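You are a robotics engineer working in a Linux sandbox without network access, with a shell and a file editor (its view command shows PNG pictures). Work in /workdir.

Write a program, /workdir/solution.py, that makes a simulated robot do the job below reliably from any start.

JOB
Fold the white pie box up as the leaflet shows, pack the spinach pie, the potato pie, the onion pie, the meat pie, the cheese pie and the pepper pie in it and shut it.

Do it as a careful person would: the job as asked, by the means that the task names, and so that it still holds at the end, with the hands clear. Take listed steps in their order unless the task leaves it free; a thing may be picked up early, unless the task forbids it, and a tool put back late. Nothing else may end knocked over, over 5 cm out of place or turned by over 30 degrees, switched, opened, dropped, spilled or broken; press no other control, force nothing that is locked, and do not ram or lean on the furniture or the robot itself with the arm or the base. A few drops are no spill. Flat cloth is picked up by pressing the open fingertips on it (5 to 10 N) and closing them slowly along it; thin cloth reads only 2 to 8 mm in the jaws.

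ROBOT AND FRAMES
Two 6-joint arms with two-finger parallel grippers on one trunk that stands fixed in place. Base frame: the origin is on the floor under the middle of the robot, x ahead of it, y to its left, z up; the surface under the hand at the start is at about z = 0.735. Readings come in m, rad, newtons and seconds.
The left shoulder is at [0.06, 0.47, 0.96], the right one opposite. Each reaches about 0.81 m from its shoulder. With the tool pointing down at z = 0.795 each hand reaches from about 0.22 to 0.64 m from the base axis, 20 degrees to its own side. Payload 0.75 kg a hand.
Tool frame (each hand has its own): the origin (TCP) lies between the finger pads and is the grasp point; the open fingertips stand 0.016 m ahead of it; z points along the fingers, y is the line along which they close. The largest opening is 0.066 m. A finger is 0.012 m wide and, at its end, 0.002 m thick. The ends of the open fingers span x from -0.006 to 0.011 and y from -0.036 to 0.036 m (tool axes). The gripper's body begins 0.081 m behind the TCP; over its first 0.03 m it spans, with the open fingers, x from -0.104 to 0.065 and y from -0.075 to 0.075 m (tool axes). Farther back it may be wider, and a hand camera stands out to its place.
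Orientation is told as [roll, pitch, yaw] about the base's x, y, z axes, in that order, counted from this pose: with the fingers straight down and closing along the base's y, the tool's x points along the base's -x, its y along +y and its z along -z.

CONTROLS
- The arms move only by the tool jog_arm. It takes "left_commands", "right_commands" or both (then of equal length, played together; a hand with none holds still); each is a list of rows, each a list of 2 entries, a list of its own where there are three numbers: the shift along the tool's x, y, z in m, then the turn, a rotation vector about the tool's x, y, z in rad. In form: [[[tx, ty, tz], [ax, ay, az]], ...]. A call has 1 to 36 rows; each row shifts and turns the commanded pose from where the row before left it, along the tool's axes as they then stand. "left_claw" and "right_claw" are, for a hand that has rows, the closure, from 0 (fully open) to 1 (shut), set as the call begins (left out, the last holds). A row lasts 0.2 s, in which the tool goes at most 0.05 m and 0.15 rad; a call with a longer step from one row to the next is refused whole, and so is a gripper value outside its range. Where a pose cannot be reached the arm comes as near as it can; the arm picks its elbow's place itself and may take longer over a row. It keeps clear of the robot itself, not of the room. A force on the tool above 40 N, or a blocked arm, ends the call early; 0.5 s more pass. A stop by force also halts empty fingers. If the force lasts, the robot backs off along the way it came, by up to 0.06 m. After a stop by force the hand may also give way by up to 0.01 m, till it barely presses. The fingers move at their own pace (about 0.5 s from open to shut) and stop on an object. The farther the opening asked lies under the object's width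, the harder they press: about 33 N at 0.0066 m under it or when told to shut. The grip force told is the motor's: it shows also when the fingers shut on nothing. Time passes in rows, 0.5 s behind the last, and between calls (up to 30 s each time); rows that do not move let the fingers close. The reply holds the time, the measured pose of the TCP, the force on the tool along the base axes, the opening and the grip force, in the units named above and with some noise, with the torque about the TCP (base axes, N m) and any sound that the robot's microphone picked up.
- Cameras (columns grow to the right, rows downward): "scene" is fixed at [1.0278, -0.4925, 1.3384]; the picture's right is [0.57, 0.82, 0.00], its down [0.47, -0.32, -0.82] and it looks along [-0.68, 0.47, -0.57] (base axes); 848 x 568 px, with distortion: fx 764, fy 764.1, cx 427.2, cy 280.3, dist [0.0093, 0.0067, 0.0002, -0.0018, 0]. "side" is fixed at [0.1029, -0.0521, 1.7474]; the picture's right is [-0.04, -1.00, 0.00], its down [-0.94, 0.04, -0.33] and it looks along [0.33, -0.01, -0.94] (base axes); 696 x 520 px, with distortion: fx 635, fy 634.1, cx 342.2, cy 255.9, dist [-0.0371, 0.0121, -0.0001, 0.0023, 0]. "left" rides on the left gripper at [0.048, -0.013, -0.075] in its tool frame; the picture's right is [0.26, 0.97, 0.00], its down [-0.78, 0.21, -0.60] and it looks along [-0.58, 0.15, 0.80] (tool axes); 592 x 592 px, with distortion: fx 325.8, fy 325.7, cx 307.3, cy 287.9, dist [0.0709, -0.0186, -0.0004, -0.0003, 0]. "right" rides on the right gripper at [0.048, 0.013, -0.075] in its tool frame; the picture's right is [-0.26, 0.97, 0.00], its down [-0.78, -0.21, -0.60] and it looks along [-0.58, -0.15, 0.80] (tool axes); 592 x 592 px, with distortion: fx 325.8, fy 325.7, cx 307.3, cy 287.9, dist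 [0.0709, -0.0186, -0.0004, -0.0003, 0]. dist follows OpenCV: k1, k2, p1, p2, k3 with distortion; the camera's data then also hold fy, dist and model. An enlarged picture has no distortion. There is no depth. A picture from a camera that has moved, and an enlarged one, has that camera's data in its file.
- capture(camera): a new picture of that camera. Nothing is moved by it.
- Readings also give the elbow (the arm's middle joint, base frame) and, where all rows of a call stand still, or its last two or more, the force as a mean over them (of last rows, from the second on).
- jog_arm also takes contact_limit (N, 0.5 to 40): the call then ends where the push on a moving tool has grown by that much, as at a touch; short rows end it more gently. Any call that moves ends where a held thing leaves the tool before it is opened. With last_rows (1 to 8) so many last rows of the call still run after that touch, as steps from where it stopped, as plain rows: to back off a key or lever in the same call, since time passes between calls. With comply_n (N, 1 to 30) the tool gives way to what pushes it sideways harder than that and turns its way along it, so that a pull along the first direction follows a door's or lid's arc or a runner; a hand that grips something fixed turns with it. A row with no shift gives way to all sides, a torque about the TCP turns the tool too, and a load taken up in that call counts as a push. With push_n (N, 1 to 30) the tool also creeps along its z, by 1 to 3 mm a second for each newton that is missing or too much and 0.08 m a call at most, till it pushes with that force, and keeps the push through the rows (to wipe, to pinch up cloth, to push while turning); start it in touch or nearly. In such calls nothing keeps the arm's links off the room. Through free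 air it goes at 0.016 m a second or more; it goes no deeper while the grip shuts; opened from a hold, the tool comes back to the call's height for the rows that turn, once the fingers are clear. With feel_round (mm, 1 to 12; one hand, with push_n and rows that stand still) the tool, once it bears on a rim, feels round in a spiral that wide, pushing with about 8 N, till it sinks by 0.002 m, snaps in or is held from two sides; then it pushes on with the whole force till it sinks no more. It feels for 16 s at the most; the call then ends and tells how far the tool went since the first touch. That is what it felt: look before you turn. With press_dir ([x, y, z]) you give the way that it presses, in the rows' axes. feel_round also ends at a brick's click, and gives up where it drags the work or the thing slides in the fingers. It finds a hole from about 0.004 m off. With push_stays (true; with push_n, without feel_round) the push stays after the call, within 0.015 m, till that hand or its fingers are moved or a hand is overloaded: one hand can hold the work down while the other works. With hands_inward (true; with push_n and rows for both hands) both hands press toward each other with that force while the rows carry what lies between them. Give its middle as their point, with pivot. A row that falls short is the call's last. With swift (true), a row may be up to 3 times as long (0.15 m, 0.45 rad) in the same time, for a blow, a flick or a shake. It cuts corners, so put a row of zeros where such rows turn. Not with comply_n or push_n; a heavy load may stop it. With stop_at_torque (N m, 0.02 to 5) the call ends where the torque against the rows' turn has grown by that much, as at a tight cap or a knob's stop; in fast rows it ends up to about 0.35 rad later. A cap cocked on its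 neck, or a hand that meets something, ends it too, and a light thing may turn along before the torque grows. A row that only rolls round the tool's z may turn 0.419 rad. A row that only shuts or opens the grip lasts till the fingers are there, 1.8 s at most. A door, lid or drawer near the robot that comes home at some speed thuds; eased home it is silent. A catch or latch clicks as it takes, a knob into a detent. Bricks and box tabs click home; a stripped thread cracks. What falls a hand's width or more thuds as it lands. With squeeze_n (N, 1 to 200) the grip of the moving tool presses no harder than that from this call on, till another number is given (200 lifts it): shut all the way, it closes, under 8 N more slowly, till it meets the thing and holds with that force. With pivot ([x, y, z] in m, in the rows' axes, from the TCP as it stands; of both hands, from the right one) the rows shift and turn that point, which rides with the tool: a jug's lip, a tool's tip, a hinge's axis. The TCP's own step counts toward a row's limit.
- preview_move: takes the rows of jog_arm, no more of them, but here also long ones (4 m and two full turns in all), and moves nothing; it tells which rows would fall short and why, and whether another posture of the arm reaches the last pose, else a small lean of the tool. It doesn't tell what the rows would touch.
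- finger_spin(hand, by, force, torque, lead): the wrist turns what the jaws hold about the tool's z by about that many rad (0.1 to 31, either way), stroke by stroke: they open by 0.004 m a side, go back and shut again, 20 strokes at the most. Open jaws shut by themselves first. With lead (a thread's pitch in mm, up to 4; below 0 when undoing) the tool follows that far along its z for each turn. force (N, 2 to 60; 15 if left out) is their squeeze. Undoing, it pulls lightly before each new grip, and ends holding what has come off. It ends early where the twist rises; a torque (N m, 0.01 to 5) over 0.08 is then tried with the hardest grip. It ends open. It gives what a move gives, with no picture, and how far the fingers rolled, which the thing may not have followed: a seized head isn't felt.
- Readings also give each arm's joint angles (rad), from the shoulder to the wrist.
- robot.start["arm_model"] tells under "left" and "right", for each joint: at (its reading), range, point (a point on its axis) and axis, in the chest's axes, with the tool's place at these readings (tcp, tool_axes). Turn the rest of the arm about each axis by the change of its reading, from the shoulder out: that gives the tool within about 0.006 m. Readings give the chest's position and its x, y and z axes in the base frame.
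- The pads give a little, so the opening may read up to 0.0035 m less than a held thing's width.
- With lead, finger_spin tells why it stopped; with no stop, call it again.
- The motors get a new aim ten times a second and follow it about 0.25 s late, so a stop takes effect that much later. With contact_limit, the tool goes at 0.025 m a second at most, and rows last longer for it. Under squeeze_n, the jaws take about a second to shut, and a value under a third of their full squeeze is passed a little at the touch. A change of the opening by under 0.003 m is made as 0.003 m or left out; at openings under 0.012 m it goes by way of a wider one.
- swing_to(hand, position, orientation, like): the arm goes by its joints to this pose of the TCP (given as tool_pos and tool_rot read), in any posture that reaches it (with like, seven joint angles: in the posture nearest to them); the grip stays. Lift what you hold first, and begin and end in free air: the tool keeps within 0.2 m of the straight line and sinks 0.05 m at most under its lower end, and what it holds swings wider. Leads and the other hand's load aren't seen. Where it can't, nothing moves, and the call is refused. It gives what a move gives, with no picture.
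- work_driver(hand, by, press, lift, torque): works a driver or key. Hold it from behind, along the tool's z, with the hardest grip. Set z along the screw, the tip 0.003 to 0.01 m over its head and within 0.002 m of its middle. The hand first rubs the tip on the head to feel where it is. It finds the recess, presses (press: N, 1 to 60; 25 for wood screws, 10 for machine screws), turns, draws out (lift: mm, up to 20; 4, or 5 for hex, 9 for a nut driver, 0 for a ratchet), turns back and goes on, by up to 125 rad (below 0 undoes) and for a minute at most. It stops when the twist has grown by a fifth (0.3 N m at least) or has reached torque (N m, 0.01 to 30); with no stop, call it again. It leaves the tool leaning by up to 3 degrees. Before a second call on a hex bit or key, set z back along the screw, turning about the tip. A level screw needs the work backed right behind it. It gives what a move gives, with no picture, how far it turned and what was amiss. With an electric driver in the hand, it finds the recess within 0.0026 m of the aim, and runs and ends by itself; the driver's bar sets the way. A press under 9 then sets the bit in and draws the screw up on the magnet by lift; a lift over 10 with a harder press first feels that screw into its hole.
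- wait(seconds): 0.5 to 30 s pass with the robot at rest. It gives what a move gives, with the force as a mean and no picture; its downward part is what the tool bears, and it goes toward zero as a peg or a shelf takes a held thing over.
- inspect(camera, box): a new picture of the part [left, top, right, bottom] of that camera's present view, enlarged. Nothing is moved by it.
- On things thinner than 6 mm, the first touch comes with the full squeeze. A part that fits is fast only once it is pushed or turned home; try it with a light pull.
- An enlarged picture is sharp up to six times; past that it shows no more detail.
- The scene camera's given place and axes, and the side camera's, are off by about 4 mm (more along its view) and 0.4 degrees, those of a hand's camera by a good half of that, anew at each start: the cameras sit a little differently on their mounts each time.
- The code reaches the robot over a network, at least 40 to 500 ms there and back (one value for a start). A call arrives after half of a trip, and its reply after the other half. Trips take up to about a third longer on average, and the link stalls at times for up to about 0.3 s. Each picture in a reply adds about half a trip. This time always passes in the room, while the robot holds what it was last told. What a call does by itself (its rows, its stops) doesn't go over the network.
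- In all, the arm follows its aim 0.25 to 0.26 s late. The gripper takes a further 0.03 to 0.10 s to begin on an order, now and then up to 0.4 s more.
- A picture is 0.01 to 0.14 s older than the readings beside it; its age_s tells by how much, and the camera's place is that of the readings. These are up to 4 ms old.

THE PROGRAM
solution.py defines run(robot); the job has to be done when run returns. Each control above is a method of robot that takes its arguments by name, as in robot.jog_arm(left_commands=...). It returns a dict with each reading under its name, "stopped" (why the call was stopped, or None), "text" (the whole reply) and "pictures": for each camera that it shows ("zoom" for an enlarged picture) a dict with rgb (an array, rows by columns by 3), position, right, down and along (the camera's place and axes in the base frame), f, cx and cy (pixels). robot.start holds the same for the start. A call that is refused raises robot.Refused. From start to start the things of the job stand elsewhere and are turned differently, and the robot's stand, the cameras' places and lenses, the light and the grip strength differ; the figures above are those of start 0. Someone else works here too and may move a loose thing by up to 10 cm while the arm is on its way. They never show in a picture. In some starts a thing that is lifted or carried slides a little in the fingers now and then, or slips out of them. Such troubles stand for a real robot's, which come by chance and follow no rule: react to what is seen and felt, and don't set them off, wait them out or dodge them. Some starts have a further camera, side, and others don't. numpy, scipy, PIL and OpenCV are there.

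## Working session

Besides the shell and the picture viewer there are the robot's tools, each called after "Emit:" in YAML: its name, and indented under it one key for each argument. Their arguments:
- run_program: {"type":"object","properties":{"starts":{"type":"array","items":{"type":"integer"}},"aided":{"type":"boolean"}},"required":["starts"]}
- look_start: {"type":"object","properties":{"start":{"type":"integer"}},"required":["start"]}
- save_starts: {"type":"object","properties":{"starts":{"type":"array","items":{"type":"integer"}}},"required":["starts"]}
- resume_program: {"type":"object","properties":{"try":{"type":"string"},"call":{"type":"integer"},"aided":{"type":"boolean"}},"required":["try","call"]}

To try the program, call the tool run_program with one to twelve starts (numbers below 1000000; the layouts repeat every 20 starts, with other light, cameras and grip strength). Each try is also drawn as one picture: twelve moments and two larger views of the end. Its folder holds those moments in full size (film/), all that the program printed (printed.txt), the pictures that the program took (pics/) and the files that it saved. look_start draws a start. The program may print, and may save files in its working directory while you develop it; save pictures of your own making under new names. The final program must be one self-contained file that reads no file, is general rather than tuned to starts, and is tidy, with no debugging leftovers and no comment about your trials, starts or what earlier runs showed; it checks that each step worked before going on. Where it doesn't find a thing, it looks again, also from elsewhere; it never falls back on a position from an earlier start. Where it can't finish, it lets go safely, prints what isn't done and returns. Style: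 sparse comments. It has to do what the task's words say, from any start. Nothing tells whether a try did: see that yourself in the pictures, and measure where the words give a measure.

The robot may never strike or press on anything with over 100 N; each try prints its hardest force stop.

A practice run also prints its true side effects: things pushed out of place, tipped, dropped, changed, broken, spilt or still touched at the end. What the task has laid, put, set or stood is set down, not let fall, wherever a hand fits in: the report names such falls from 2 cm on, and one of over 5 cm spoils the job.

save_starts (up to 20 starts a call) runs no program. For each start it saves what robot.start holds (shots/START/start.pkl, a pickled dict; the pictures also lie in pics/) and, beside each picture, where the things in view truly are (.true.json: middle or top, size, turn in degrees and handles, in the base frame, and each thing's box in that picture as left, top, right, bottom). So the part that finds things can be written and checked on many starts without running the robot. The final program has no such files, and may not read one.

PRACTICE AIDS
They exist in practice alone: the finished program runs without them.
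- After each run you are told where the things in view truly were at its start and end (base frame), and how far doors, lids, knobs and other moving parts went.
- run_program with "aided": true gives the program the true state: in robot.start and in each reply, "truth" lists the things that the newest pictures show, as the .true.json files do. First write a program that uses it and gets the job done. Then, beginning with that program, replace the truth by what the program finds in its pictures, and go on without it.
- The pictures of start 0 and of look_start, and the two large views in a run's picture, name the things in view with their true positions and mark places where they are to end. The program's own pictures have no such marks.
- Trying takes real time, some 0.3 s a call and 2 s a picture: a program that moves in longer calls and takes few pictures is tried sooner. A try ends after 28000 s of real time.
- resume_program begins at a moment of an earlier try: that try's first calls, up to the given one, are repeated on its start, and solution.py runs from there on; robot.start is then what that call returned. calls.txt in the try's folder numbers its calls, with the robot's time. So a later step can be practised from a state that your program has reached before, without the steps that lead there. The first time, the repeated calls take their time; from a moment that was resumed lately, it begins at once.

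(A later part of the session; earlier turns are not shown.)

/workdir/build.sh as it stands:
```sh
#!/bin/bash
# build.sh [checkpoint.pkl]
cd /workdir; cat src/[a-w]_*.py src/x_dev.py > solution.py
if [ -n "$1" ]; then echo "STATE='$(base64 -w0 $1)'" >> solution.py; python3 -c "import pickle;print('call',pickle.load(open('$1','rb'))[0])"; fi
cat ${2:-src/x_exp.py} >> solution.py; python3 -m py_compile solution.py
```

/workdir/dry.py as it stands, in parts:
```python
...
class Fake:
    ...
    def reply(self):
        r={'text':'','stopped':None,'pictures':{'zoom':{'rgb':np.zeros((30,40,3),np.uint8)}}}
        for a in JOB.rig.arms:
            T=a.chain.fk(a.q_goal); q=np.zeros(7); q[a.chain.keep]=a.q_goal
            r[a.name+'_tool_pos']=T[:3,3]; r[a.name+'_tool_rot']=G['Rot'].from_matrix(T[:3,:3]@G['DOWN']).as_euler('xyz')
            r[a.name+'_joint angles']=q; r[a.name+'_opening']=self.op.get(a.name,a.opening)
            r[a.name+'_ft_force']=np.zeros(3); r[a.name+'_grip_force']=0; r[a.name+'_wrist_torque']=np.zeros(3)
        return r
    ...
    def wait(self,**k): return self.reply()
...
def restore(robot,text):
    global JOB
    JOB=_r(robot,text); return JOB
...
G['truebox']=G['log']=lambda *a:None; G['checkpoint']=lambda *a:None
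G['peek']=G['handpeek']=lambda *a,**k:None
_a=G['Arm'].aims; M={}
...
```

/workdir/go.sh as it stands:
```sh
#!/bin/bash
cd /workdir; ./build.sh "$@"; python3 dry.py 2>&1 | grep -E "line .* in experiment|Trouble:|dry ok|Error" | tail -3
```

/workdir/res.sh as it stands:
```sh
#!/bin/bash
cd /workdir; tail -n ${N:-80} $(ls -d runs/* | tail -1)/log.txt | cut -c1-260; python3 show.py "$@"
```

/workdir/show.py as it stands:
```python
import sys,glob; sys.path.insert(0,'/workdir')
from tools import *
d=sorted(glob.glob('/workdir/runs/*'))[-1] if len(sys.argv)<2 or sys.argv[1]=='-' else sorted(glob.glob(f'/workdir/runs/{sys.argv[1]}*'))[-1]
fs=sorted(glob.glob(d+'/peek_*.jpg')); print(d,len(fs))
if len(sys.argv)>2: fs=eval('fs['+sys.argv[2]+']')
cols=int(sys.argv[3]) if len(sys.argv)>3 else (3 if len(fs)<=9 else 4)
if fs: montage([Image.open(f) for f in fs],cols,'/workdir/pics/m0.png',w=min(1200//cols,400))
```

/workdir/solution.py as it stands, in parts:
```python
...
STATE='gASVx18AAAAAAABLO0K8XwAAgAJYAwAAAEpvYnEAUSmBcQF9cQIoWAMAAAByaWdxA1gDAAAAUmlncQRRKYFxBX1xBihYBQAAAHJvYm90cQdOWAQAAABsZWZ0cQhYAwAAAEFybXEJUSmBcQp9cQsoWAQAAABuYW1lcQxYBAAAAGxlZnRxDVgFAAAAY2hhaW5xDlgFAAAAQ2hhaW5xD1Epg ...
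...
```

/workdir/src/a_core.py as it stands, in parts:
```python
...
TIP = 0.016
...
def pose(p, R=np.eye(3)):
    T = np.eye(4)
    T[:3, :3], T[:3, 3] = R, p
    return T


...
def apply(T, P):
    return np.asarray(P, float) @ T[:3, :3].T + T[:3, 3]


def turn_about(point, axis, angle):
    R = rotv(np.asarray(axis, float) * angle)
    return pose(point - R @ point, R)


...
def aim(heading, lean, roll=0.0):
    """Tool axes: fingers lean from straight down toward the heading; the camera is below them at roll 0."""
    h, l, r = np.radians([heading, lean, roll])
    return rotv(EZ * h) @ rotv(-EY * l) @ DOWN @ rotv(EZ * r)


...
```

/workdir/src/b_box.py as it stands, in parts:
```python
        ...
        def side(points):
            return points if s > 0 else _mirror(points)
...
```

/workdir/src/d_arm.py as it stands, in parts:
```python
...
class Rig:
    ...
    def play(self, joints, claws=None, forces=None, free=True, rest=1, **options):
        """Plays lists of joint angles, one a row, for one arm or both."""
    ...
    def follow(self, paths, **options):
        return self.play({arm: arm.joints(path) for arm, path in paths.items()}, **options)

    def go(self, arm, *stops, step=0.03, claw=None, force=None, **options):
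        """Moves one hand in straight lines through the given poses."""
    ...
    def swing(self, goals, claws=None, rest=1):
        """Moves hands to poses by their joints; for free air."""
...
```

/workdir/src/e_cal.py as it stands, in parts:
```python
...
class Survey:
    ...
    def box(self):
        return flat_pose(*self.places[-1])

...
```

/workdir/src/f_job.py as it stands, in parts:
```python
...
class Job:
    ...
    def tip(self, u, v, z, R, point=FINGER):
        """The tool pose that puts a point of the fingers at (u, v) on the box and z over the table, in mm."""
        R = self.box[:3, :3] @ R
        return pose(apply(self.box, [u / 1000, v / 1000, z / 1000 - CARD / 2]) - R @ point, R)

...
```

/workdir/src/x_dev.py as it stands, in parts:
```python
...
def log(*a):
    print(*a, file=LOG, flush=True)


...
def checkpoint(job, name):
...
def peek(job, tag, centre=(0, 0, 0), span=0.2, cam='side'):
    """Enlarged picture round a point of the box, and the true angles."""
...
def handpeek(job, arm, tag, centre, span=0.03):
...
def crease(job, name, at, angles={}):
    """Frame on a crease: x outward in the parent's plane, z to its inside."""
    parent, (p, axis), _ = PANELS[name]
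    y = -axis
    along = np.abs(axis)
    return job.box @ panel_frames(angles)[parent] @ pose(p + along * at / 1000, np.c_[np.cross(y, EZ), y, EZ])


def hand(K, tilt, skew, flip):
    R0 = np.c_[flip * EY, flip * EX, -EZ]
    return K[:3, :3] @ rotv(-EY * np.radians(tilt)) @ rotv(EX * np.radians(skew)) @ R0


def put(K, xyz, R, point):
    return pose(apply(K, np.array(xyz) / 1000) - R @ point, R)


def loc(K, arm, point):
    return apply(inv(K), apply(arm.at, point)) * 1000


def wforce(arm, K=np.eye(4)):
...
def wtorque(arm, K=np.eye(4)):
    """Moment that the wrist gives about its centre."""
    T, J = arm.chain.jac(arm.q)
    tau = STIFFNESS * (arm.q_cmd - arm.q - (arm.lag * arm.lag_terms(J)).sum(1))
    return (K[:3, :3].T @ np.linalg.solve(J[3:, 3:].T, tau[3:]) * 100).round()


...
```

```bash
cd /workdir
cat > src/x_exp.py <<'EOF'


def experiment(robot):
    job=restore(robot,STATE); rig=job.rig; W=job.right; H=job.left
    name=('ear',-1); C=(-110,-100,20)
    K=crease(job,name,-118)
    mid=np.array([0.0079,0,TIP])
    R=job.box[:3,:3]@aim(75,50)
    see=lambda tag: peek(job,tag,C,0.08,'side')
    at=lambda t,r=32: put(K,(r*np.cos(np.radians(t))+4*np.sin(np.radians(t)),0,max(3,r*np.sin(np.radians(t))-4*np.cos(np.radians(t)))),R,mid)
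    def arc(a,b): rig.follow({W:[at(t) for t in np.linspace(a,b,int(abs(b-a)/8)+2)[1:]]},forces={W:[0,0,0]})
    for th,hold in ((135,0),(155,0),(178,0),(178,20)):
        arc(10,th)
        if hold: rig.robot.wait(seconds=hold)
        see(f'{th} {hold}'); log(loc(K,W,mid),wforce(W,K)); arc(th,10); see('off')
    rig.go(W,put(K,(60,0,30),R,mid),put(K,(60,0,80),R,mid),put(K,(-30,0,80),R,mid),put(K,(-30,0,40),R,mid))
    for x in (10,25,35):
        rig.go(W,put(K,(x,0,40-x/2),R,mid),step=.01); see(f'back{x}'); rig.go(W,put(K,(-30,0,40),R,mid),step=.01); see('off')
EOF
./go.sh runs/032_start13/ck_a.pkl
```

```text
call 68
dry ok 15 calls 218 rows {'right': [array([ 0.69,  0.3 ,  2.09,  2.12,  0.37, -2.96]), array([ 0.9 ,  0.65,  2.37,  2.49,  0.63, -2.55])]}
```

Emit:
resume_program:
  try: "032_start13"
  call: 68
  aided: true

```text
start 13: the program ran to its end; ended at 199 s after 30 calls; force stops 0; side effects: pie box is still touched; picture: runs/033_start13/film.png
truly, at the start (base frame, m): white pie box middle [0.437, 0.024, 0.736], turned -1.0 degrees; spinach pie middle [0.407, -0.229, 0.75], turned -99.0 degrees; white pie box inside top [0.437, 0.026, 0.738], turned -1.0 degrees; potato pie middle [0.487, -0.234, 0.75], turned -90.0 degrees; onion pie middle [0.567, -0.239, 0.75], turned -81.0 degrees; meat pie middle [0.406, -0.31, 0.75], turned -99.0 degrees; cheese pie middle [0.486, -0.314, 0.75], turned -90.0 degrees; pepper pie middle [0.566, -0.319, 0.75], turned -81.0 degrees; pierced wind cover middle [0.432, -0.455, 0.77], turned -90.0 degrees; baking tray middle [0.488, -0.274, 0.739], turned -93.0 degrees; bowl grommet middle [0.337, -0.45, 0.755], turned -90.0 degrees; brass shaft sleeve middle [0.332, -0.53, 0.775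], turned -90.0 degrees; clay pipe bowl middle [0.412, -0.555, 0.772], turned -90.0 degrees; white pie box inner wall middle [0.433, -0.143, 0.736], turned to 0.0 degrees (shut 90.0, open 0.0); white pie box left side middle [0.323, 0.027, 0.736], turned to 0.0 degrees (shut 90.0, open 0.0); white pie box wall top middle [0.433, -0.119, 0.736], turned to 0.0 degrees (shut 90.0, open 0.0)
truly, at the end (base frame, m): white pie box middle [0.442, 0.024, 0.736], turned -4.0 degrees; spinach pie middle [0.407, -0.229, 0.75], turned -99.0 degrees; white pie box inside top [0.442, 0.026, 0.738], turned -4.0 degrees; potato pie middle [0.487, -0.234, 0.75], turned -90.0 degrees; onion pie middle [0.567, -0.239, 0.75], turned -81.0 degrees; meat pie middle [0.406, -0.31, 0.75], turned -99.0 degrees; cheese pie middle [0.486, -0.314, 0.75], turned -90.0 degrees; pepper pie middle [0.566, -0.319, 0.75], turned -81.0 degrees; white pie box left front ear middle [0.321, -0.08, 0.756], turned to 44.8 degrees (shut 90.0, open 0.0); white pie box left side middle [0.329, 0.032, 0.736], turned to 0.0 degrees (shut 90.0, open 0.0); white pie box front wall middle [0.433, -0.094, 0.737], turned to 0.1 degrees (shut 90.0, open 0.0); white pie box wall top middle [0.432, -0.118, 0.737], turned to -0.0 degrees (shut 90.0, open 0.0); white pie box inner wall middle [0.43, -0.143, 0.737], turned to -0.0 degrees (shut 90.0, open 0.0); white pie box left back ear middle [0.337, 0.15, 0.737], turned to 0.2 degrees (shut 90.0, open 0.0); white pie box back wall middle [0.45, 0.142, 0.736], turned to 0.0 degrees (shut 90.0, open 0.0); white pie box right side middle [0.555, 0.017, 0.737], turned to 0.0 degrees (shut 90.0, open 0.0)
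truly, parts that move: white pie box inner wall turns from 90 (shut) to 0 (open) degrees: 0 at the start, 0 to 0 on the way, -0 at the end; white pie box left side turns from 90 (shut) to 0 (open) degrees: 0 at the start, -0.1 to 0 on the way, 0 at the end; white pie box wall top turns from 90 (shut) to 0 (open) degrees: 0 at the start, 0 to 0 on the way, -0 at the end; white pie box left front ear turns from 90 (shut) to 0 (open) degrees: 21.4 at the start, 14.6 to 167.3 on the way, 44.8 at the end; white pie box front wall turns from 90 (shut) to 0 (open) degrees: 0.2 at the start, 0.1 to 0.2 on the way, 0.1 at the end; white pie box right front ear turns from 90 (shut) to 0 (open) degrees: 0 at the start, 0 to 0 on the way, 0 at the end; white pie box left back ear turns from 90 (shut) to 0 (open) degrees: 0 at the start, 0 to 0.2 on the way, 0.2 at the end; white pie box right side turns from 90 (shut) to 0 (open) degrees: 0 at the start, 0 to 0 on the way, 0 at the end
```

```bash
cd /workdir; ./res.sh
```

```text
@ 70 135 0 [0.442, 0.025, 0.736] -4.0 0 {'left front ear': 115.9}
[-22.1   1.5  27.5] [ 9.6 -4.8 11.2]
@ 72 off [0.442, 0.025, 0.736] -4.0 0 {'left front ear': 58.8}
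@ 74 155 0 [0.442, 0.025, 0.736] -4.0 0 {'left front ear': 135.2}
[-31.3   1.4  20.7] [ 7.6 -3.3  7.5]
@ 76 off [0.442, 0.025, 0.736] -4.0 0 {'left front ear': 69.5}
@ 78 178 0 [0.442, 0.025, 0.736] -4.0 0 {'left front ear': 164.3}
[-35.8   2.    9.5] [ 7.6 -3.5  7.7]
@ 80 off [0.442, 0.025, 0.736] -4.0 0 {'left front ear': 85.5}
@ 83 178 20 [0.442, 0.025, 0.736] -4.0 0 {'left front ear': 167.3}
[-35.1   2.3   9.7] [ 4.2 -1.8  5.1]
@ 85 off [0.442, 0.025, 0.736] -4.0 0 {'left front ear': 100.7}
@ 88 back10 [0.442, 0.025, 0.736] -4.0 0 {'left front ear': 58.6}
@ 90 off [0.442, 0.025, 0.737] -4.0 0 {'left front ear': 103.0}
@ 92 back25 [0.442, 0.025, 0.736] -4.0 0 {'left front ear': 34.3}
@ 94 off [0.442, 0.025, 0.736] -4.0 0 {'left front ear': 54.3}
@ 96 back35 [0.442, 0.024, 0.736] -4.0 0 {'left front ear': 14.6}
@ 98 off [0.442, 0.024, 0.736] -4.0 0 {'left front ear': 44.8}
/workdir/runs/033_start13 14
```

```bash
cd /workdir
cat > src/x_exp.py <<'EOF'


def experiment(robot):
    job=restore(robot,STATE); rig=job.rig; W=job.right; H=job.left
    name=('side',-1); C=(-70,-40,20)
    K=crease(job,name,-25); fw=1
    mid=np.array([0.0079,0,TIP]); H.touch=mid
    low=np.array([0.0079,fw*0.025,TIP]); W.touch=low
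    def st(tag): log(tag,loc(K,W,low),wforce(W,K),wtorque(W,K),'H',loc(K,H,mid),wforce(H,K))
    see=lambda tag: (st(tag),peek(job,tag,C,0.15,'side'))
    def at(t):
        a=np.radians(t); e=np.array([np.cos(a),0,np.sin(a)]); n=np.array([np.sin(a),0,-np.cos(a)])
        b=np.radians(max(t,62)); p=43*e+1.5*n-10*np.array([np.cos(b),0,np.sin(b)])
        return put(K,p,hand(K,-22+max(0,t-90)*0.15,-35,fw),low)
    RH=job.box[:3,:3]@aim(-90,35)
    TH=job.tip(-25,40,8,RH,mid)
    rig.go(W,pose([0,0,.06])@W.goal)
    rig.swing({W:pose([-.012,0,.07])@at(25),H:pose([0,0,.07])@TH},claws={H:0.3,W:1-50/66}); rig.go(H,TH); rig.go(H,job.tip(-25,40,1,RH,mid),step=.003)
    rig.play({H:[H.q_goal]*3},forces={H:[0,0,-12]})
    rig.go(W,pose([-.012,0,0])@at(25)); see('start'); checkpoint(job,'a')
    def arc(a,b): rig.follow({W:[at(t) for t in np.linspace(a,b,int(abs(b-a)/5)+2)[1:]]},forces={W:[0,0,0]})
    last=25
    for th in (45,65,90,110,130,150,170,190):
        arc(last,th); see(f'{th}'); last=th
    arc(190,60); see('off')
EOF
./go.sh runs/031_start13/ck_a.pkl
```

```text
call 73
    f=Fake(); G['experiment'](f); np.set_printoptions(precision=2); print('dry ok',f.n,'calls',f.rows,'rows',M)
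  File "solution.py", line 825, in experiment
sol.Trouble: the right hand cannot reach [0.323, 0.011, 0.77] [1.06, 0.67, 1.81, 2.57, 0.03, -3.11]
```

```bash
cd /workdir; sed -i 's/0.15,-35,fw/0.15,-15,fw/; s/K=crease(job,name,-25)/K=crease(job,name,-50)/; s/job.tip(-25,40/job.tip(-25,55/g; s/aim(-90,35)/aim(-95,40)/' src/x_exp.py; ./go.sh runs/031_start13/ck_a.pkl
```

```text
call 73
dry ok 15 calls 114 rows {'right': [array([ 0.49,  0.53,  1.01, -0.5 ,  0.42, -1.01]), array([ 1.13,  1.06,  1.66,  0.92,  1.77, -0.15])], 'left': [array([ 0.4 , -0.13,  1.73,  0.08,  0.62, -1.98]), array([ 0.59,  0.74,  2.02,  1.22,  1.24, -0.38])]}
```

Emit:
resume_program:
  try: "031_start13"
  call: 73
  aided: true

```text
start 13: the program ran to its end; ended at 163 s after 25 calls; force stops 0; side effects: pie box is still touched; picture: runs/034_start13/film.png
truly, at the start (base frame, m): white pie box middle [0.437, 0.024, 0.736], turned -1.0 degrees; spinach pie middle [0.407, -0.229, 0.75], turned -99.0 degrees; white pie box inside top [0.437, 0.026, 0.738], turned -1.0 degrees; potato pie middle [0.487, -0.234, 0.75], turned -90.0 degrees; onion pie middle [0.567, -0.239, 0.75], turned -81.0 degrees; meat pie middle [0.406, -0.31, 0.75], turned -99.0 degrees; cheese pie middle [0.486, -0.314, 0.75], turned -90.0 degrees; pepper pie middle [0.566, -0.319, 0.75], turned -81.0 degrees; pierced wind cover middle [0.432, -0.455, 0.77], turned -90.0 degrees; baking tray middle [0.488, -0.274, 0.739], turned -93.0 degrees; bowl grommet middle [0.337, -0.45, 0.755], turned -90.0 degrees; brass shaft sleeve middle [0.332, -0.53, 0.775], turned -90.0 degrees; clay pipe bowl middle [0.412, -0.555, 0.772], turned -90.0 degrees; white pie box inner wall middle [0.433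, -0.143, 0.736], turned to 0.0 degrees (shut 90.0, open 0.0); white pie box left side middle [0.323, 0.027, 0.736], turned to 0.0 degrees (shut 90.0, open 0.0); white pie box wall top middle [0.433, -0.119, 0.736], turned to 0.0 degrees (shut 90.0, open 0.0)
truly, at the end (base frame, m): white pie box middle [0.456, 0.058, 0.736], turned 9.0 degrees; spinach pie middle [0.407, -0.229, 0.75], turned -99.0 degrees; white pie box inside top [0.456, 0.06, 0.738], turned 9.0 degrees; potato pie middle [0.487, -0.234, 0.75], turned -90.0 degrees; onion pie middle [0.567, -0.239, 0.75], turned -81.0 degrees; meat pie middle [0.406, -0.31, 0.75], turned -99.0 degrees; cheese pie middle [0.486, -0.314, 0.75], turned -90.0 degrees; pepper pie middle [0.566, -0.319, 0.75], turned -81.0 degrees; white pie box left side middle [0.354, 0.041, 0.754], turned to 54.9 degrees (shut 90.0, open 0.0); white pie box back wall middle [0.437, 0.175, 0.736], turned to 0.0 degrees (shut 90.0, open 0.0); white pie box left front ear middle [0.38, -0.075, 0.759], turned to 17.4 degrees (shut 90.0, open 0.0); white pie box left back ear middle [0.335, 0.157, 0.754], turned to 0.0 degrees (shut 90.0, open 0.0); white pie box front wall middle [0.476, -0.058, 0.737], turned to 0.0 degrees (shut 90.0, open 0.0); white pie box right side middle [0.568, 0.077, 0.737], turned to 1.2 degrees (shut 90.0, open 0.0); white pie box right back ear middle [0.548, 0.193, 0.737], turned to -0.0 degrees (shut 90.0, open 0.0); white pie box wall top middle [0.48, -0.083, 0.737], turned to -0.0 degrees (shut 90.0, open 0.0)
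truly, parts that move: white pie box inner wall turns from 90 (shut) to 0 (open) degrees: 0 at the start, -0.1 to 3.6 on the way, 0.1 at the end; white pie box left side turns from 90 (shut) to 0 (open) degrees: 0 at the start, -0.1 to 96.8 on the way, 54.9 at the end; white pie box wall top turns from 90 (shut) to 0 (open) degrees: 0 at the start, 0 to 1.6 on the way, -0 at the end; white pie box left front ear turns from 90 (shut) to 0 (open) degrees: 21.4 at the start, 14.7 to 21.4 on the way, 17.4 at the end; white pie box front wall turns from 90 (shut) to 0 (open) degrees: 0.2 at the start, -7.6 to 0.2 on the way, 0 at the end; white pie box right front ear turns from 90 (shut) to 0 (open) degrees: 0 at the start, 0 to 0.9 on the way, 0.9 at the end; white pie box left back ear turns from 90 (shut) to 0 (open) degrees: 0 at the start, 0 to 0.1 on the way, 0 at the end; white pie box right side turns from 90 (shut) to 0 (open) degrees: 0 at the start, 0 to 1.4 on the way, 1.2 at the end
```

```bash
cd /workdir; ./res.sh
```

```text
start [47.8  2.7  7.9] [0.7 0.7 2.1] [ 5. -1. -3.] H [ -63.8 -101.8    2.3] [-0.4 -5.5  0.5]
@ 80 start [0.443, 0.044, 0.736] 2.0 0 {'left front ear': 17.7, 'left side': 29.8, 'right side': 1.3}
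CHECKPOINT a 80
45 [31.   0.9 17.5] [-2.4 -2.2 -5.7] [-23.  -3.  17.] H [ -63.7 -102.     2.3] [-0.7 -5.1  0.5]
@ 82 45 [0.443, 0.044, 0.736] 2.0 0 {'left front ear': 17.7, 'left side': 39.0, 'right side': 1.3}
65 [20.7  0.6 26.4] [-3.  -2.8 -8. ] [-30. -17.  33.] H [ -63.9 -102.2    2.4] [-0.3 -5.6  1.1]
@ 84 65 [0.443, 0.044, 0.736] 2.0 0 {'left front ear': 17.7, 'left side': 57.2, 'right side': 1.3}
90 [11.  -1.3 27.9] [ -6.1  -5.3 -14.4] [-52.  23.  20.] H [ -64.2 -102.8    2.1] [-0.2 -5.4  1.2]
@ 86 90 [0.444, 0.045, 0.736] 2.0 0 {'left front ear': 17.7, 'left side': 68.8, 'right side': 1.3}
110 [ 0.5 -2.4 28.6] [-4.6 -3.5 -7.8] [-44.  45.   5.] H [ -65.4 -104.2    2.3] [-0.3 -3.7 -0.9]
@ 88 110 [0.446, 0.048, 0.736] 4.0 0 {'left front ear': 17.7, 'left side': 81.8, 'right side': 1.3}
130 [-10.3  -3.8  27.4] [-3.1 -2.  -2.3] [-42.  40.   3.] H [ -66.4 -105.3    2.4] [-0.3 -2.8 -1.2]
@ 90 130 [0.449, 0.051, 0.736] 5.0 0 {'left front ear': 17.6, 'left side': 96.6, 'right side': 1.2}
150 [-16.1  -6.9  21.3] [-2.   0.7  6.3] [-32.  38.   2.] H [ -68.4 -107.6    2.4] [-0.1 -1.1 -3. ]
@ 92 150 [0.453, 0.055, 0.736] 7.0 0 {'left front ear': 17.4, 'left side': 96.8, 'right side': 1.2}
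170 [-17.7 -10.8  13.6] [-2.1  2.5 14.3] [-42.  43.   2.] H [ -69.4 -108.5    2.3] [-0.1  0.  -4.6]
@ 94 170 [0.455, 0.057, 0.736] 8.0 0 {'left front ear': 17.2, 'left side': 96.8, 'right side': 1.2}
190 [-15.1 -12.2  -0.7] [-3.6  3.  17.1] [-43.  62.  -7.] H [ -69.7 -108.7    2.4] [ 0.   0.1 -4.7]
@ 96 190 [0.455, 0.057, 0.736] 9.0 0 {'left front ear': 17.4, 'left side': 79.6, 'right side': 1.2}
off [16.7 -0.3 29.5] [-0.9 -1.5 -3.3] [-20. -15.  22.] H [ -70.  -108.6    2.4] [ 0.2 -0.1 -4.4]
@ 98 off [0.456, 0.058, 0.736] 9.0 0 {'left front ear': 17.4, 'left side': 54.9, 'right side': 1.2}
/workdir/runs/034_start13 10
```

View /workdir/pics/m0.png

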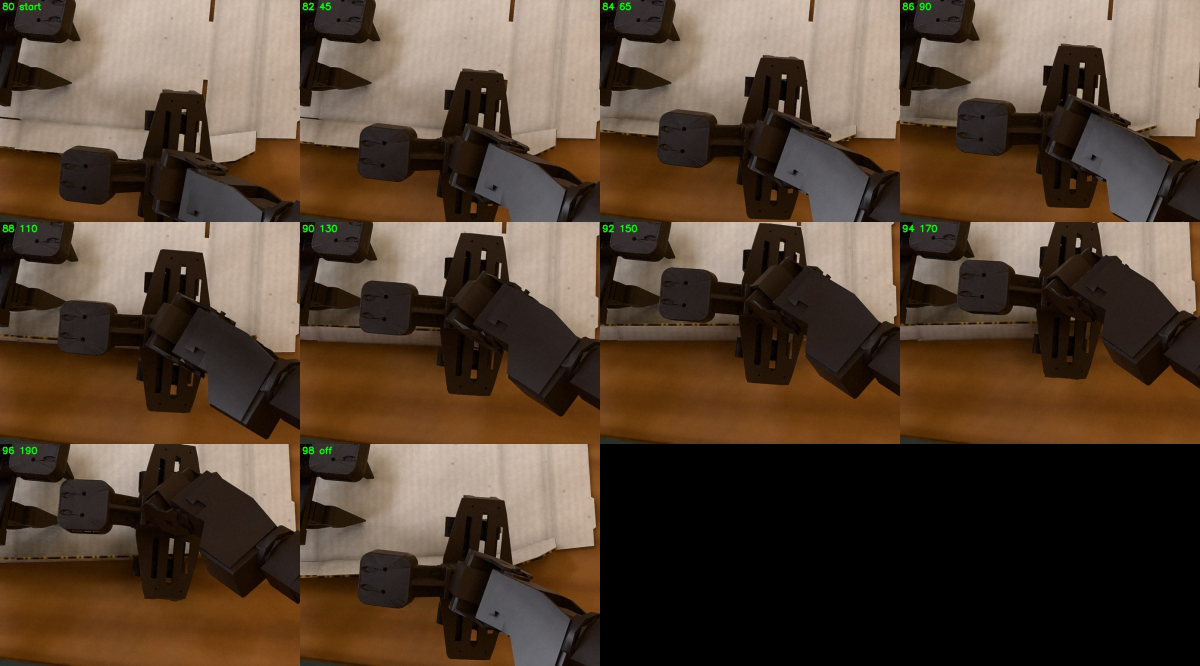

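```bash
cd /workdir; cat > src/x_exp.py <<'EOF'


def experiment(robot):
    job=restore(robot,STATE); rig=job.rig; H=job.left; W=job.right
    name=('side',-1); C=(-115,-40,10)
    KH=crease(job,name,-40)
    fh=-1
    inner=lambda: np.array([0.0079,-fh*(H.opening/2+0.0015),TIP])
    outer=lambda: np.array([0.0079,fh*H.opening/2,TIP])
    def st(tag): log(tag,'in',loc(KH,H,inner()),'out',loc(KH,H,outer()),'w',round(H.opening*1000,1),rig.reply['left_grip_force'],wtorque(H,KH),rig.reply['left_ft_force'])
    def see(tag): st(tag); handpeek(job,W,tag,loc(job.box,H,outer()),0.012)
    F=np.array([0,0,-6.])
    def sq(n): rig.play({H:[H.q_goal]*4},claws={H:1},forces={H:F},squeeze_n=n)
    def tilt(a,point=inner,force=F):
        G=H.goal; P=apply(G,point())
        rig.follow({H:[turn_about(P,-KH[:3,1],np.radians(t))@G for t in np.linspace(0,a,int(abs(a)/1.5)+2)[1:]]},forces={H:force})
    H.touch=0.8*inner()+0.2*outer()
    sq(5); see('s5'); H.touch=inner()
    for a in (3,3,3,3,3,4,4,5):
        tilt(a); see('t')
        if H.opening<0.04: break
    rig.play({H:[H.q_goal]*3},claws={H:0},forces={H:F}); see('open')
EOF
sed -i "s/^G\['peek'\]=/G['peek']=/" dry.py; ./go.sh runs/027_start13/ck_a.pkl
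```

```text
call 42
dry ok 10 calls 42 rows {'left': [array([ 0.87,  0.84,  0.85,  0.14,  0.72, -0.79]), array([ 1.02,  1.08,  1.33,  0.51,  1.33, -0.64])]}
```

Emit:
resume_program:
  try: "027_start13"
  call: 42
  aided: true

```text
start 13: the program ran to its end; ended at 92 s after 12 calls; force stops 0; side effects: pie box is still touched; picture: runs/035_start13/film.png
truly, at the start (base frame, m): white pie box middle [0.437, 0.024, 0.736], turned -1.0 degrees; spinach pie middle [0.407, -0.229, 0.75], turned -99.0 degrees; white pie box inside top [0.437, 0.026, 0.738], turned -1.0 degrees; potato pie middle [0.487, -0.234, 0.75], turned -90.0 degrees; onion pie middle [0.567, -0.239, 0.75], turned -81.0 degrees; meat pie middle [0.406, -0.31, 0.75], turned -99.0 degrees; cheese pie middle [0.486, -0.314, 0.75], turned -90.0 degrees; pepper pie middle [0.566, -0.319, 0.75], turned -81.0 degrees; pierced wind cover middle [0.432, -0.455, 0.77], turned -90.0 degrees; baking tray middle [0.488, -0.274, 0.739], turned -93.0 degrees; bowl grommet middle [0.337, -0.45, 0.755], turned -90.0 degrees; brass shaft sleeve middle [0.332, -0.53, 0.775], turned -90.0 degrees; clay pipe bowl middle [0.412, -0.555, 0.772], turned -90.0 degrees; white pie box inner wall middle [0.433, -0.143, 0.736], turned to 0.0 degrees (shut 90.0, open 0.0); white pie box left side middle [0.323, 0.027, 0.736], turned to 0.0 degrees (shut 90.0, open 0.0); white pie box wall top middle [0.433, -0.119, 0.736], turned to 0.0 degrees (shut 90.0, open 0.0)
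truly, at the end (base frame, m): white pie box middle [0.444, 0.027, 0.736], turned -1.0 degrees; spinach pie middle [0.407, -0.229, 0.75], turned -99.0 degrees; white pie box inside top [0.444, 0.028, 0.738], turned -1.0 degrees; potato pie middle [0.487, -0.234, 0.75], turned -90.0 degrees; onion pie middle [0.567, -0.239, 0.75], turned -81.0 degrees; meat pie middle [0.406, -0.31, 0.75], turned -99.0 degrees; cheese pie middle [0.486, -0.314, 0.75], turned -90.0 degrees; pepper pie middle [0.566, -0.319, 0.75], turned -81.0 degrees; white pie box left side middle [0.331, 0.028, 0.737], turned to 0.2 degrees (shut 90.0, open 0.0); white pie box left front ear middle [0.329, -0.092, 0.737], turned to 0.0 degrees (shut 90.0, open 0.0); white pie box inner wall middle [0.442, -0.141, 0.737], turned to -0.0 degrees (shut 90.0, open 0.0); white pie box front wall middle [0.442, -0.092, 0.737], turned to 0.0 degrees (shut 90.0, open 0.0); white pie box wall top middle [0.442, -0.116, 0.737], turned to -0.0 degrees (shut 90.0, open 0.0); white pie box left back ear middle [0.332, 0.146, 0.737], turned to 0.0 degrees (shut 90.0, open 0.0); white pie box back wall middle [0.445, 0.145, 0.736], turned to 0.0 degrees (shut 90.0, open 0.0); baking tray middle [0.488, -0.274, 0.739], turned -93.0 degrees
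truly, parts that move: white pie box inner wall turns from 90 (shut) to 0 (open) degrees: 0 at the start, 0 to 0 on the way, -0 at the end; white pie box left side turns from 90 (shut) to 0 (open) degrees: 0 at the start, 0 to 6.4 on the way, 0.2 at the end; white pie box wall top turns from 90 (shut) to 0 (open) degrees: 0 at the start, 0 to 0 on the way, -0 at the end; white pie box left front ear turns from 90 (shut) to 0 (open) degrees: 0 at the start, 0 to 0 on the way, 0 at the end; white pie box front wall turns from 90 (shut) to 0 (open) degrees: 0 at the start, 0 to 0 on the way, 0 at the end; white pie box left back ear turns from 90 (shut) to 0 (open) degrees: 0 at the start, 0 to 0 on the way, 0 at the end; white pie box back wall turns from 90 (shut) to 0 (open) degrees: 0 at the start, 0 to 0 on the way, 0 at the end; white pie box right side turns from 90 (shut) to 0 (open) degrees: 0 at the start, 0 to 0 on the way, 0 at the end
```

```bash
cd /workdir; ./res.sh
```

```text
s5 in [-23.2   2.1   2.2] out [41.7  2.6 -0.4] w 63.5 3.7 [17. 37.  5.] [-4.6, 4.4, 13.4]
@ 44 s5 [0.437, 0.025, 0.736] -1.0 0 {}
t in [-20.9   1.    1.9] out [41.8  0.3  1.8] w 61.2 5.5 [-24.  -7.   7.] [-5.3, 5.3, 10.0]
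@ 46 t [0.438, 0.025, 0.736] -1.0 0 {'left side': 2.3}
t in [-21.1   0.8   2. ] out [41.3  0.1  4.9] w 60.9 4.7 [-44. -19.   3.] [-7.1, 4.6, 10.3]
@ 48 t [0.438, 0.025, 0.736] -1.0 0 {'left side': 6.4}
t in [-15.8  -2.7   2.1] out [26.7 -3.1  6.3] w 41.2 0.1 [-8.  8. 11.] [4.3, -2.7, 8.9]
@ 50 t [0.434, 0.028, 0.736] -2.0 0 {}
t in [-6.6 -5.4  2.2] out [12.1 -5.5  5. ] w 17.4 1.0 [-14.   2.   7.] [-2.6, 6.9, 7.7]
@ 52 t [0.427, 0.029, 0.736] -3.0 0 {}
open in [-27.7  -1.6   2.2] out [38.9 -2.2 12.5] w 65.8 0.0 [-9. 24. 16.] [-3.2, 2.6, 2.8]
@ 54 open [0.444, 0.027, 0.737] -1.0 0 {}
/workdir/runs/035_start13 6
```

View /workdir/pics/m0.png

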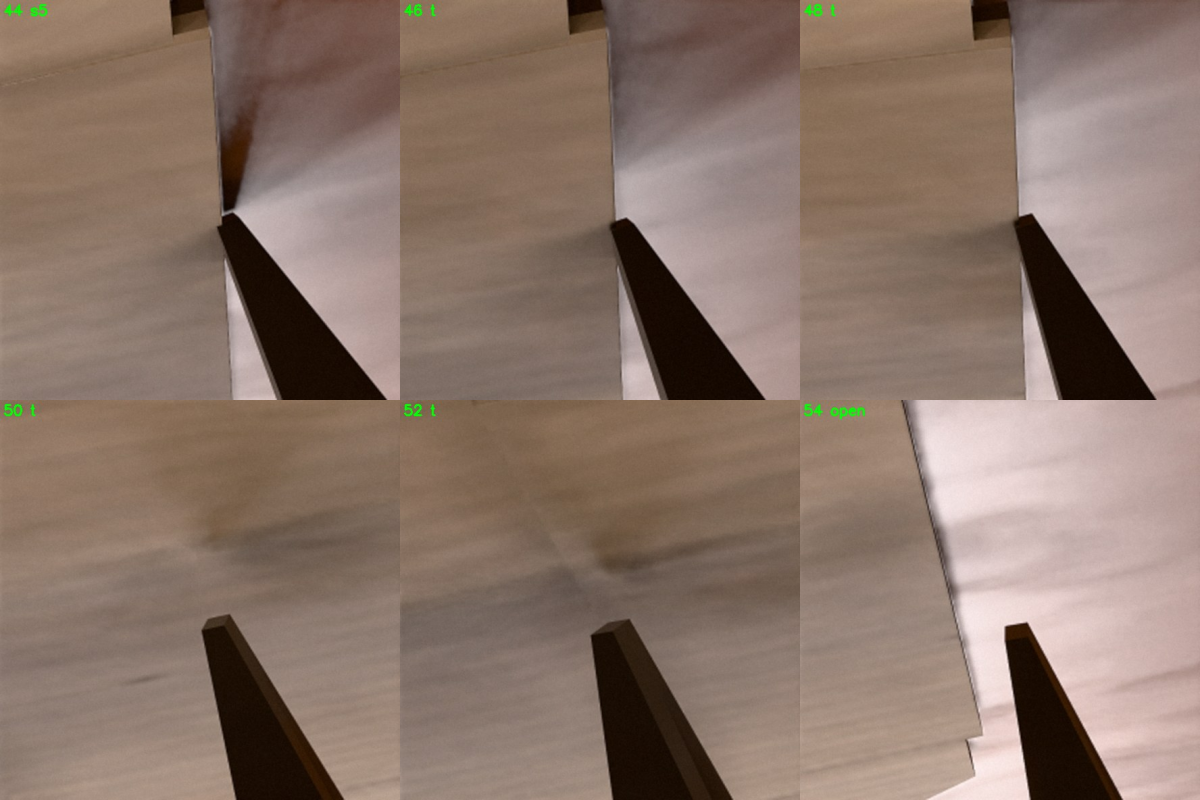

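```bash
cd /workdir; cat > src/x_exp.py <<'EOF'


def experiment(robot):
    job=restore(robot,STATE); rig=job.rig; W=job.right; H=job.left
    name=('ear',-1); C=(-110,-100,20)
    K=crease(job,name,-118)
    mid=np.array([0.0079,0,TIP])
    R=job.box[:3,:3]@aim(75,50)
    see=lambda tag: peek(job,tag,C,0.08,'side')
    at=lambda t,r=32: put(K,(r*np.cos(np.radians(t))+4*np.sin(np.radians(t)),0,max(3,r*np.sin(np.radians(t))-4*np.cos(np.radians(t)))),R,mid)
    def arc(a,b): rig.follow({W:[at(t) for t in np.linspace(a,b,int(abs(b-a)/8)+2)[1:]]},forces={W:[0,0,0]})
    for th,hold in ((95,0),(95,5),(95,10),(95,30),(95,60),(95,120)):
        arc(10,th)
        for k in range(-(-hold//30)): rig.robot.wait(seconds=min(hold,30))
        see(f'{th} {hold}'); log(rig.reply['t']); arc(th,10); see('off')
    for k in range(2): rig.robot.wait(seconds=30)
    see('later')
EOF
./go.sh runs/032_start13/ck_a.pkl; sed -i "s/r={'text'/r={'t':0,'text'/" dry.py;  ./go.sh runs/032_start13/ck_a.pkl
```

```text
call 68
    f=Fake(); G['experiment'](f); np.set_printoptions(precision=2); print('dry ok',f.n,'calls',f.rows,'rows',M)
  File "solution.py", line 820, in experiment
KeyError: 't'
call 68
dry ok 12 calls 144 rows {'right': [array([ 0.77,  0.52,  2.21,  2.39,  0.51, -2.96]), array([ 0.84,  0.6 ,  2.27,  2.43,  0.63, -2.83])]}
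```

Emit:
resume_program:
  try: "032_start13"
  call: 68
  aided: true

```text
start 13: the program ran to its end; ended at 453 s after 36 calls; force stops 0; side effects: pie box is still touched; picture: runs/036_start13/film.png
truly, at the start (base frame, m): white pie box middle [0.437, 0.024, 0.736], turned -1.0 degrees; spinach pie middle [0.407, -0.229, 0.75], turned -99.0 degrees; white pie box inside top [0.437, 0.026, 0.738], turned -1.0 degrees; potato pie middle [0.487, -0.234, 0.75], turned -90.0 degrees; onion pie middle [0.567, -0.239, 0.75], turned -81.0 degrees; meat pie middle [0.406, -0.31, 0.75], turned -99.0 degrees; cheese pie middle [0.486, -0.314, 0.75], turned -90.0 degrees; pepper pie middle [0.566, -0.319, 0.75], turned -81.0 degrees; pierced wind cover middle [0.432, -0.455, 0.77], turned -90.0 degrees; baking tray middle [0.488, -0.274, 0.739], turned -93.0 degrees; bowl grommet middle [0.337, -0.45, 0.755], turned -90.0 degrees; brass shaft sleeve middle [0.332, -0.53, 0.775], turned -90.0 degrees; clay pipe bowl middle [0.412, -0.555, 0.772], turned -90.0 degrees; white pie box inner wall middle [0.433, -0.143, 0.736], turned to 0.0 degrees (shut 90.0, open 0.0); white pie box left side middle [0.323, 0.027, 0.736], turned to 0.0 degrees (shut 90.0, open 0.0); white pie box wall top middle [0.433, -0.119, 0.736], turned to 0.0 degrees (shut 90.0, open 0.0)
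truly, at the end (base frame, m): white pie box middle [0.44, 0.023, 0.736], turned -4.0 degrees; spinach pie middle [0.407, -0.229, 0.75], turned -99.0 degrees; white pie box inside top [0.44, 0.025, 0.738], turned -4.0 degrees; potato pie middle [0.487, -0.234, 0.75], turned -90.0 degrees; onion pie middle [0.567, -0.239, 0.75], turned -81.0 degrees; meat pie middle [0.406, -0.31, 0.75], turned -99.0 degrees; cheese pie middle [0.486, -0.314, 0.75], turned -90.0 degrees; pepper pie middle [0.566, -0.319, 0.75], turned -81.0 degrees; white pie box left front ear middle [0.319, -0.079, 0.758], turned to 50.9 degrees (shut 90.0, open 0.0); white pie box left side middle [0.327, 0.031, 0.736], turned to 0.0 degrees (shut 90.0, open 0.0); white pie box wall top middle [0.43, -0.12, 0.737], turned to -0.0 degrees (shut 90.0, open 0.0); white pie box front wall middle [0.431, -0.095, 0.737], turned to 0.1 degrees (shut 90.0, open 0.0); white pie box inner wall middle [0.428, -0.144, 0.737], turned to -0.0 degrees (shut 90.0, open 0.0); white pie box left back ear middle [0.336, 0.148, 0.737], turned to 0.0 degrees (shut 90.0, open 0.0); white pie box back wall middle [0.448, 0.141, 0.736], turned to 0.0 degrees (shut 90.0, open 0.0); white pie box right side middle [0.553, 0.015, 0.737], turned to 0.0 degrees (shut 90.0, open 0.0)
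truly, parts that move: white pie box inner wall turns from 90 (shut) to 0 (open) degrees: 0 at the start, 0 to 0 on the way, -0 at the end; white pie box left side turns from 90 (shut) to 0 (open) degrees: 0 at the start, 0 to 0 on the way, 0 at the end; white pie box wall top turns from 90 (shut) to 0 (open) degrees: 0 at the start, 0 to 0 on the way, -0 at the end; white pie box left front ear turns from 90 (shut) to 0 (open) degrees: 17.7 at the start, 17.7 to 88 on the way, 50.9 at the end; white pie box front wall turns from 90 (shut) to 0 (open) degrees: 0.1 at the start, 0.1 to 0.1 on the way, 0.1 at the end; white pie box left back ear turns from 90 (shut) to 0 (open) degrees: 0 at the start, 0 to 0 on the way, 0 at the end; white pie box back wall turns from 90 (shut) to 0 (open) degrees: 0 at the start, 0 to 0 on the way, 0 at the end; white pie box right side turns from 90 (shut) to 0 (open) degrees: 0 at the start, 0 to 0 on the way, 0 at the end
```

```bash
cd /workdir; ./res.sh
```

```text
@ 70 95 0 [0.442, 0.025, 0.736] -4.0 0 {'left front ear': 83.0}
125.9
@ 72 off [0.442, 0.025, 0.736] -4.0 0 {'left front ear': 40.5}
@ 75 95 5 [0.442, 0.025, 0.736] -4.0 0 {'left front ear': 87.3}
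132.3
@ 77 off [0.442, 0.025, 0.736] -4.0 0 {'left front ear': 49.2}
@ 80 95 10 [0.442, 0.025, 0.736] -4.0 0 {'left front ear': 86.2}
144.3
@ 82 off [0.442, 0.025, 0.736] -4.0 0 {'left front ear': 49.2}
@ 85 95 30 [0.442, 0.025, 0.736] -4.0 0 {'left front ear': 87.1}
161.2
@ 87 off [0.442, 0.024, 0.736] -4.0 0 {'left front ear': 50.3}
@ 91 95 60 [0.441, 0.024, 0.736] -4.0 0 {'left front ear': 85.6}
198.2
@ 93 off [0.441, 0.024, 0.736] -4.0 0 {'left front ear': 50.3}
@ 99 95 120 [0.44, 0.023, 0.736] -4.0 0 {'left front ear': 87.5}
265.8
@ 101 off [0.44, 0.023, 0.736] -4.0 0 {'left front ear': 50.9}
@ 104 later [0.44, 0.023, 0.736] -4.0 0 {'left front ear': 50.9}
/workdir/runs/036_start13 13
```

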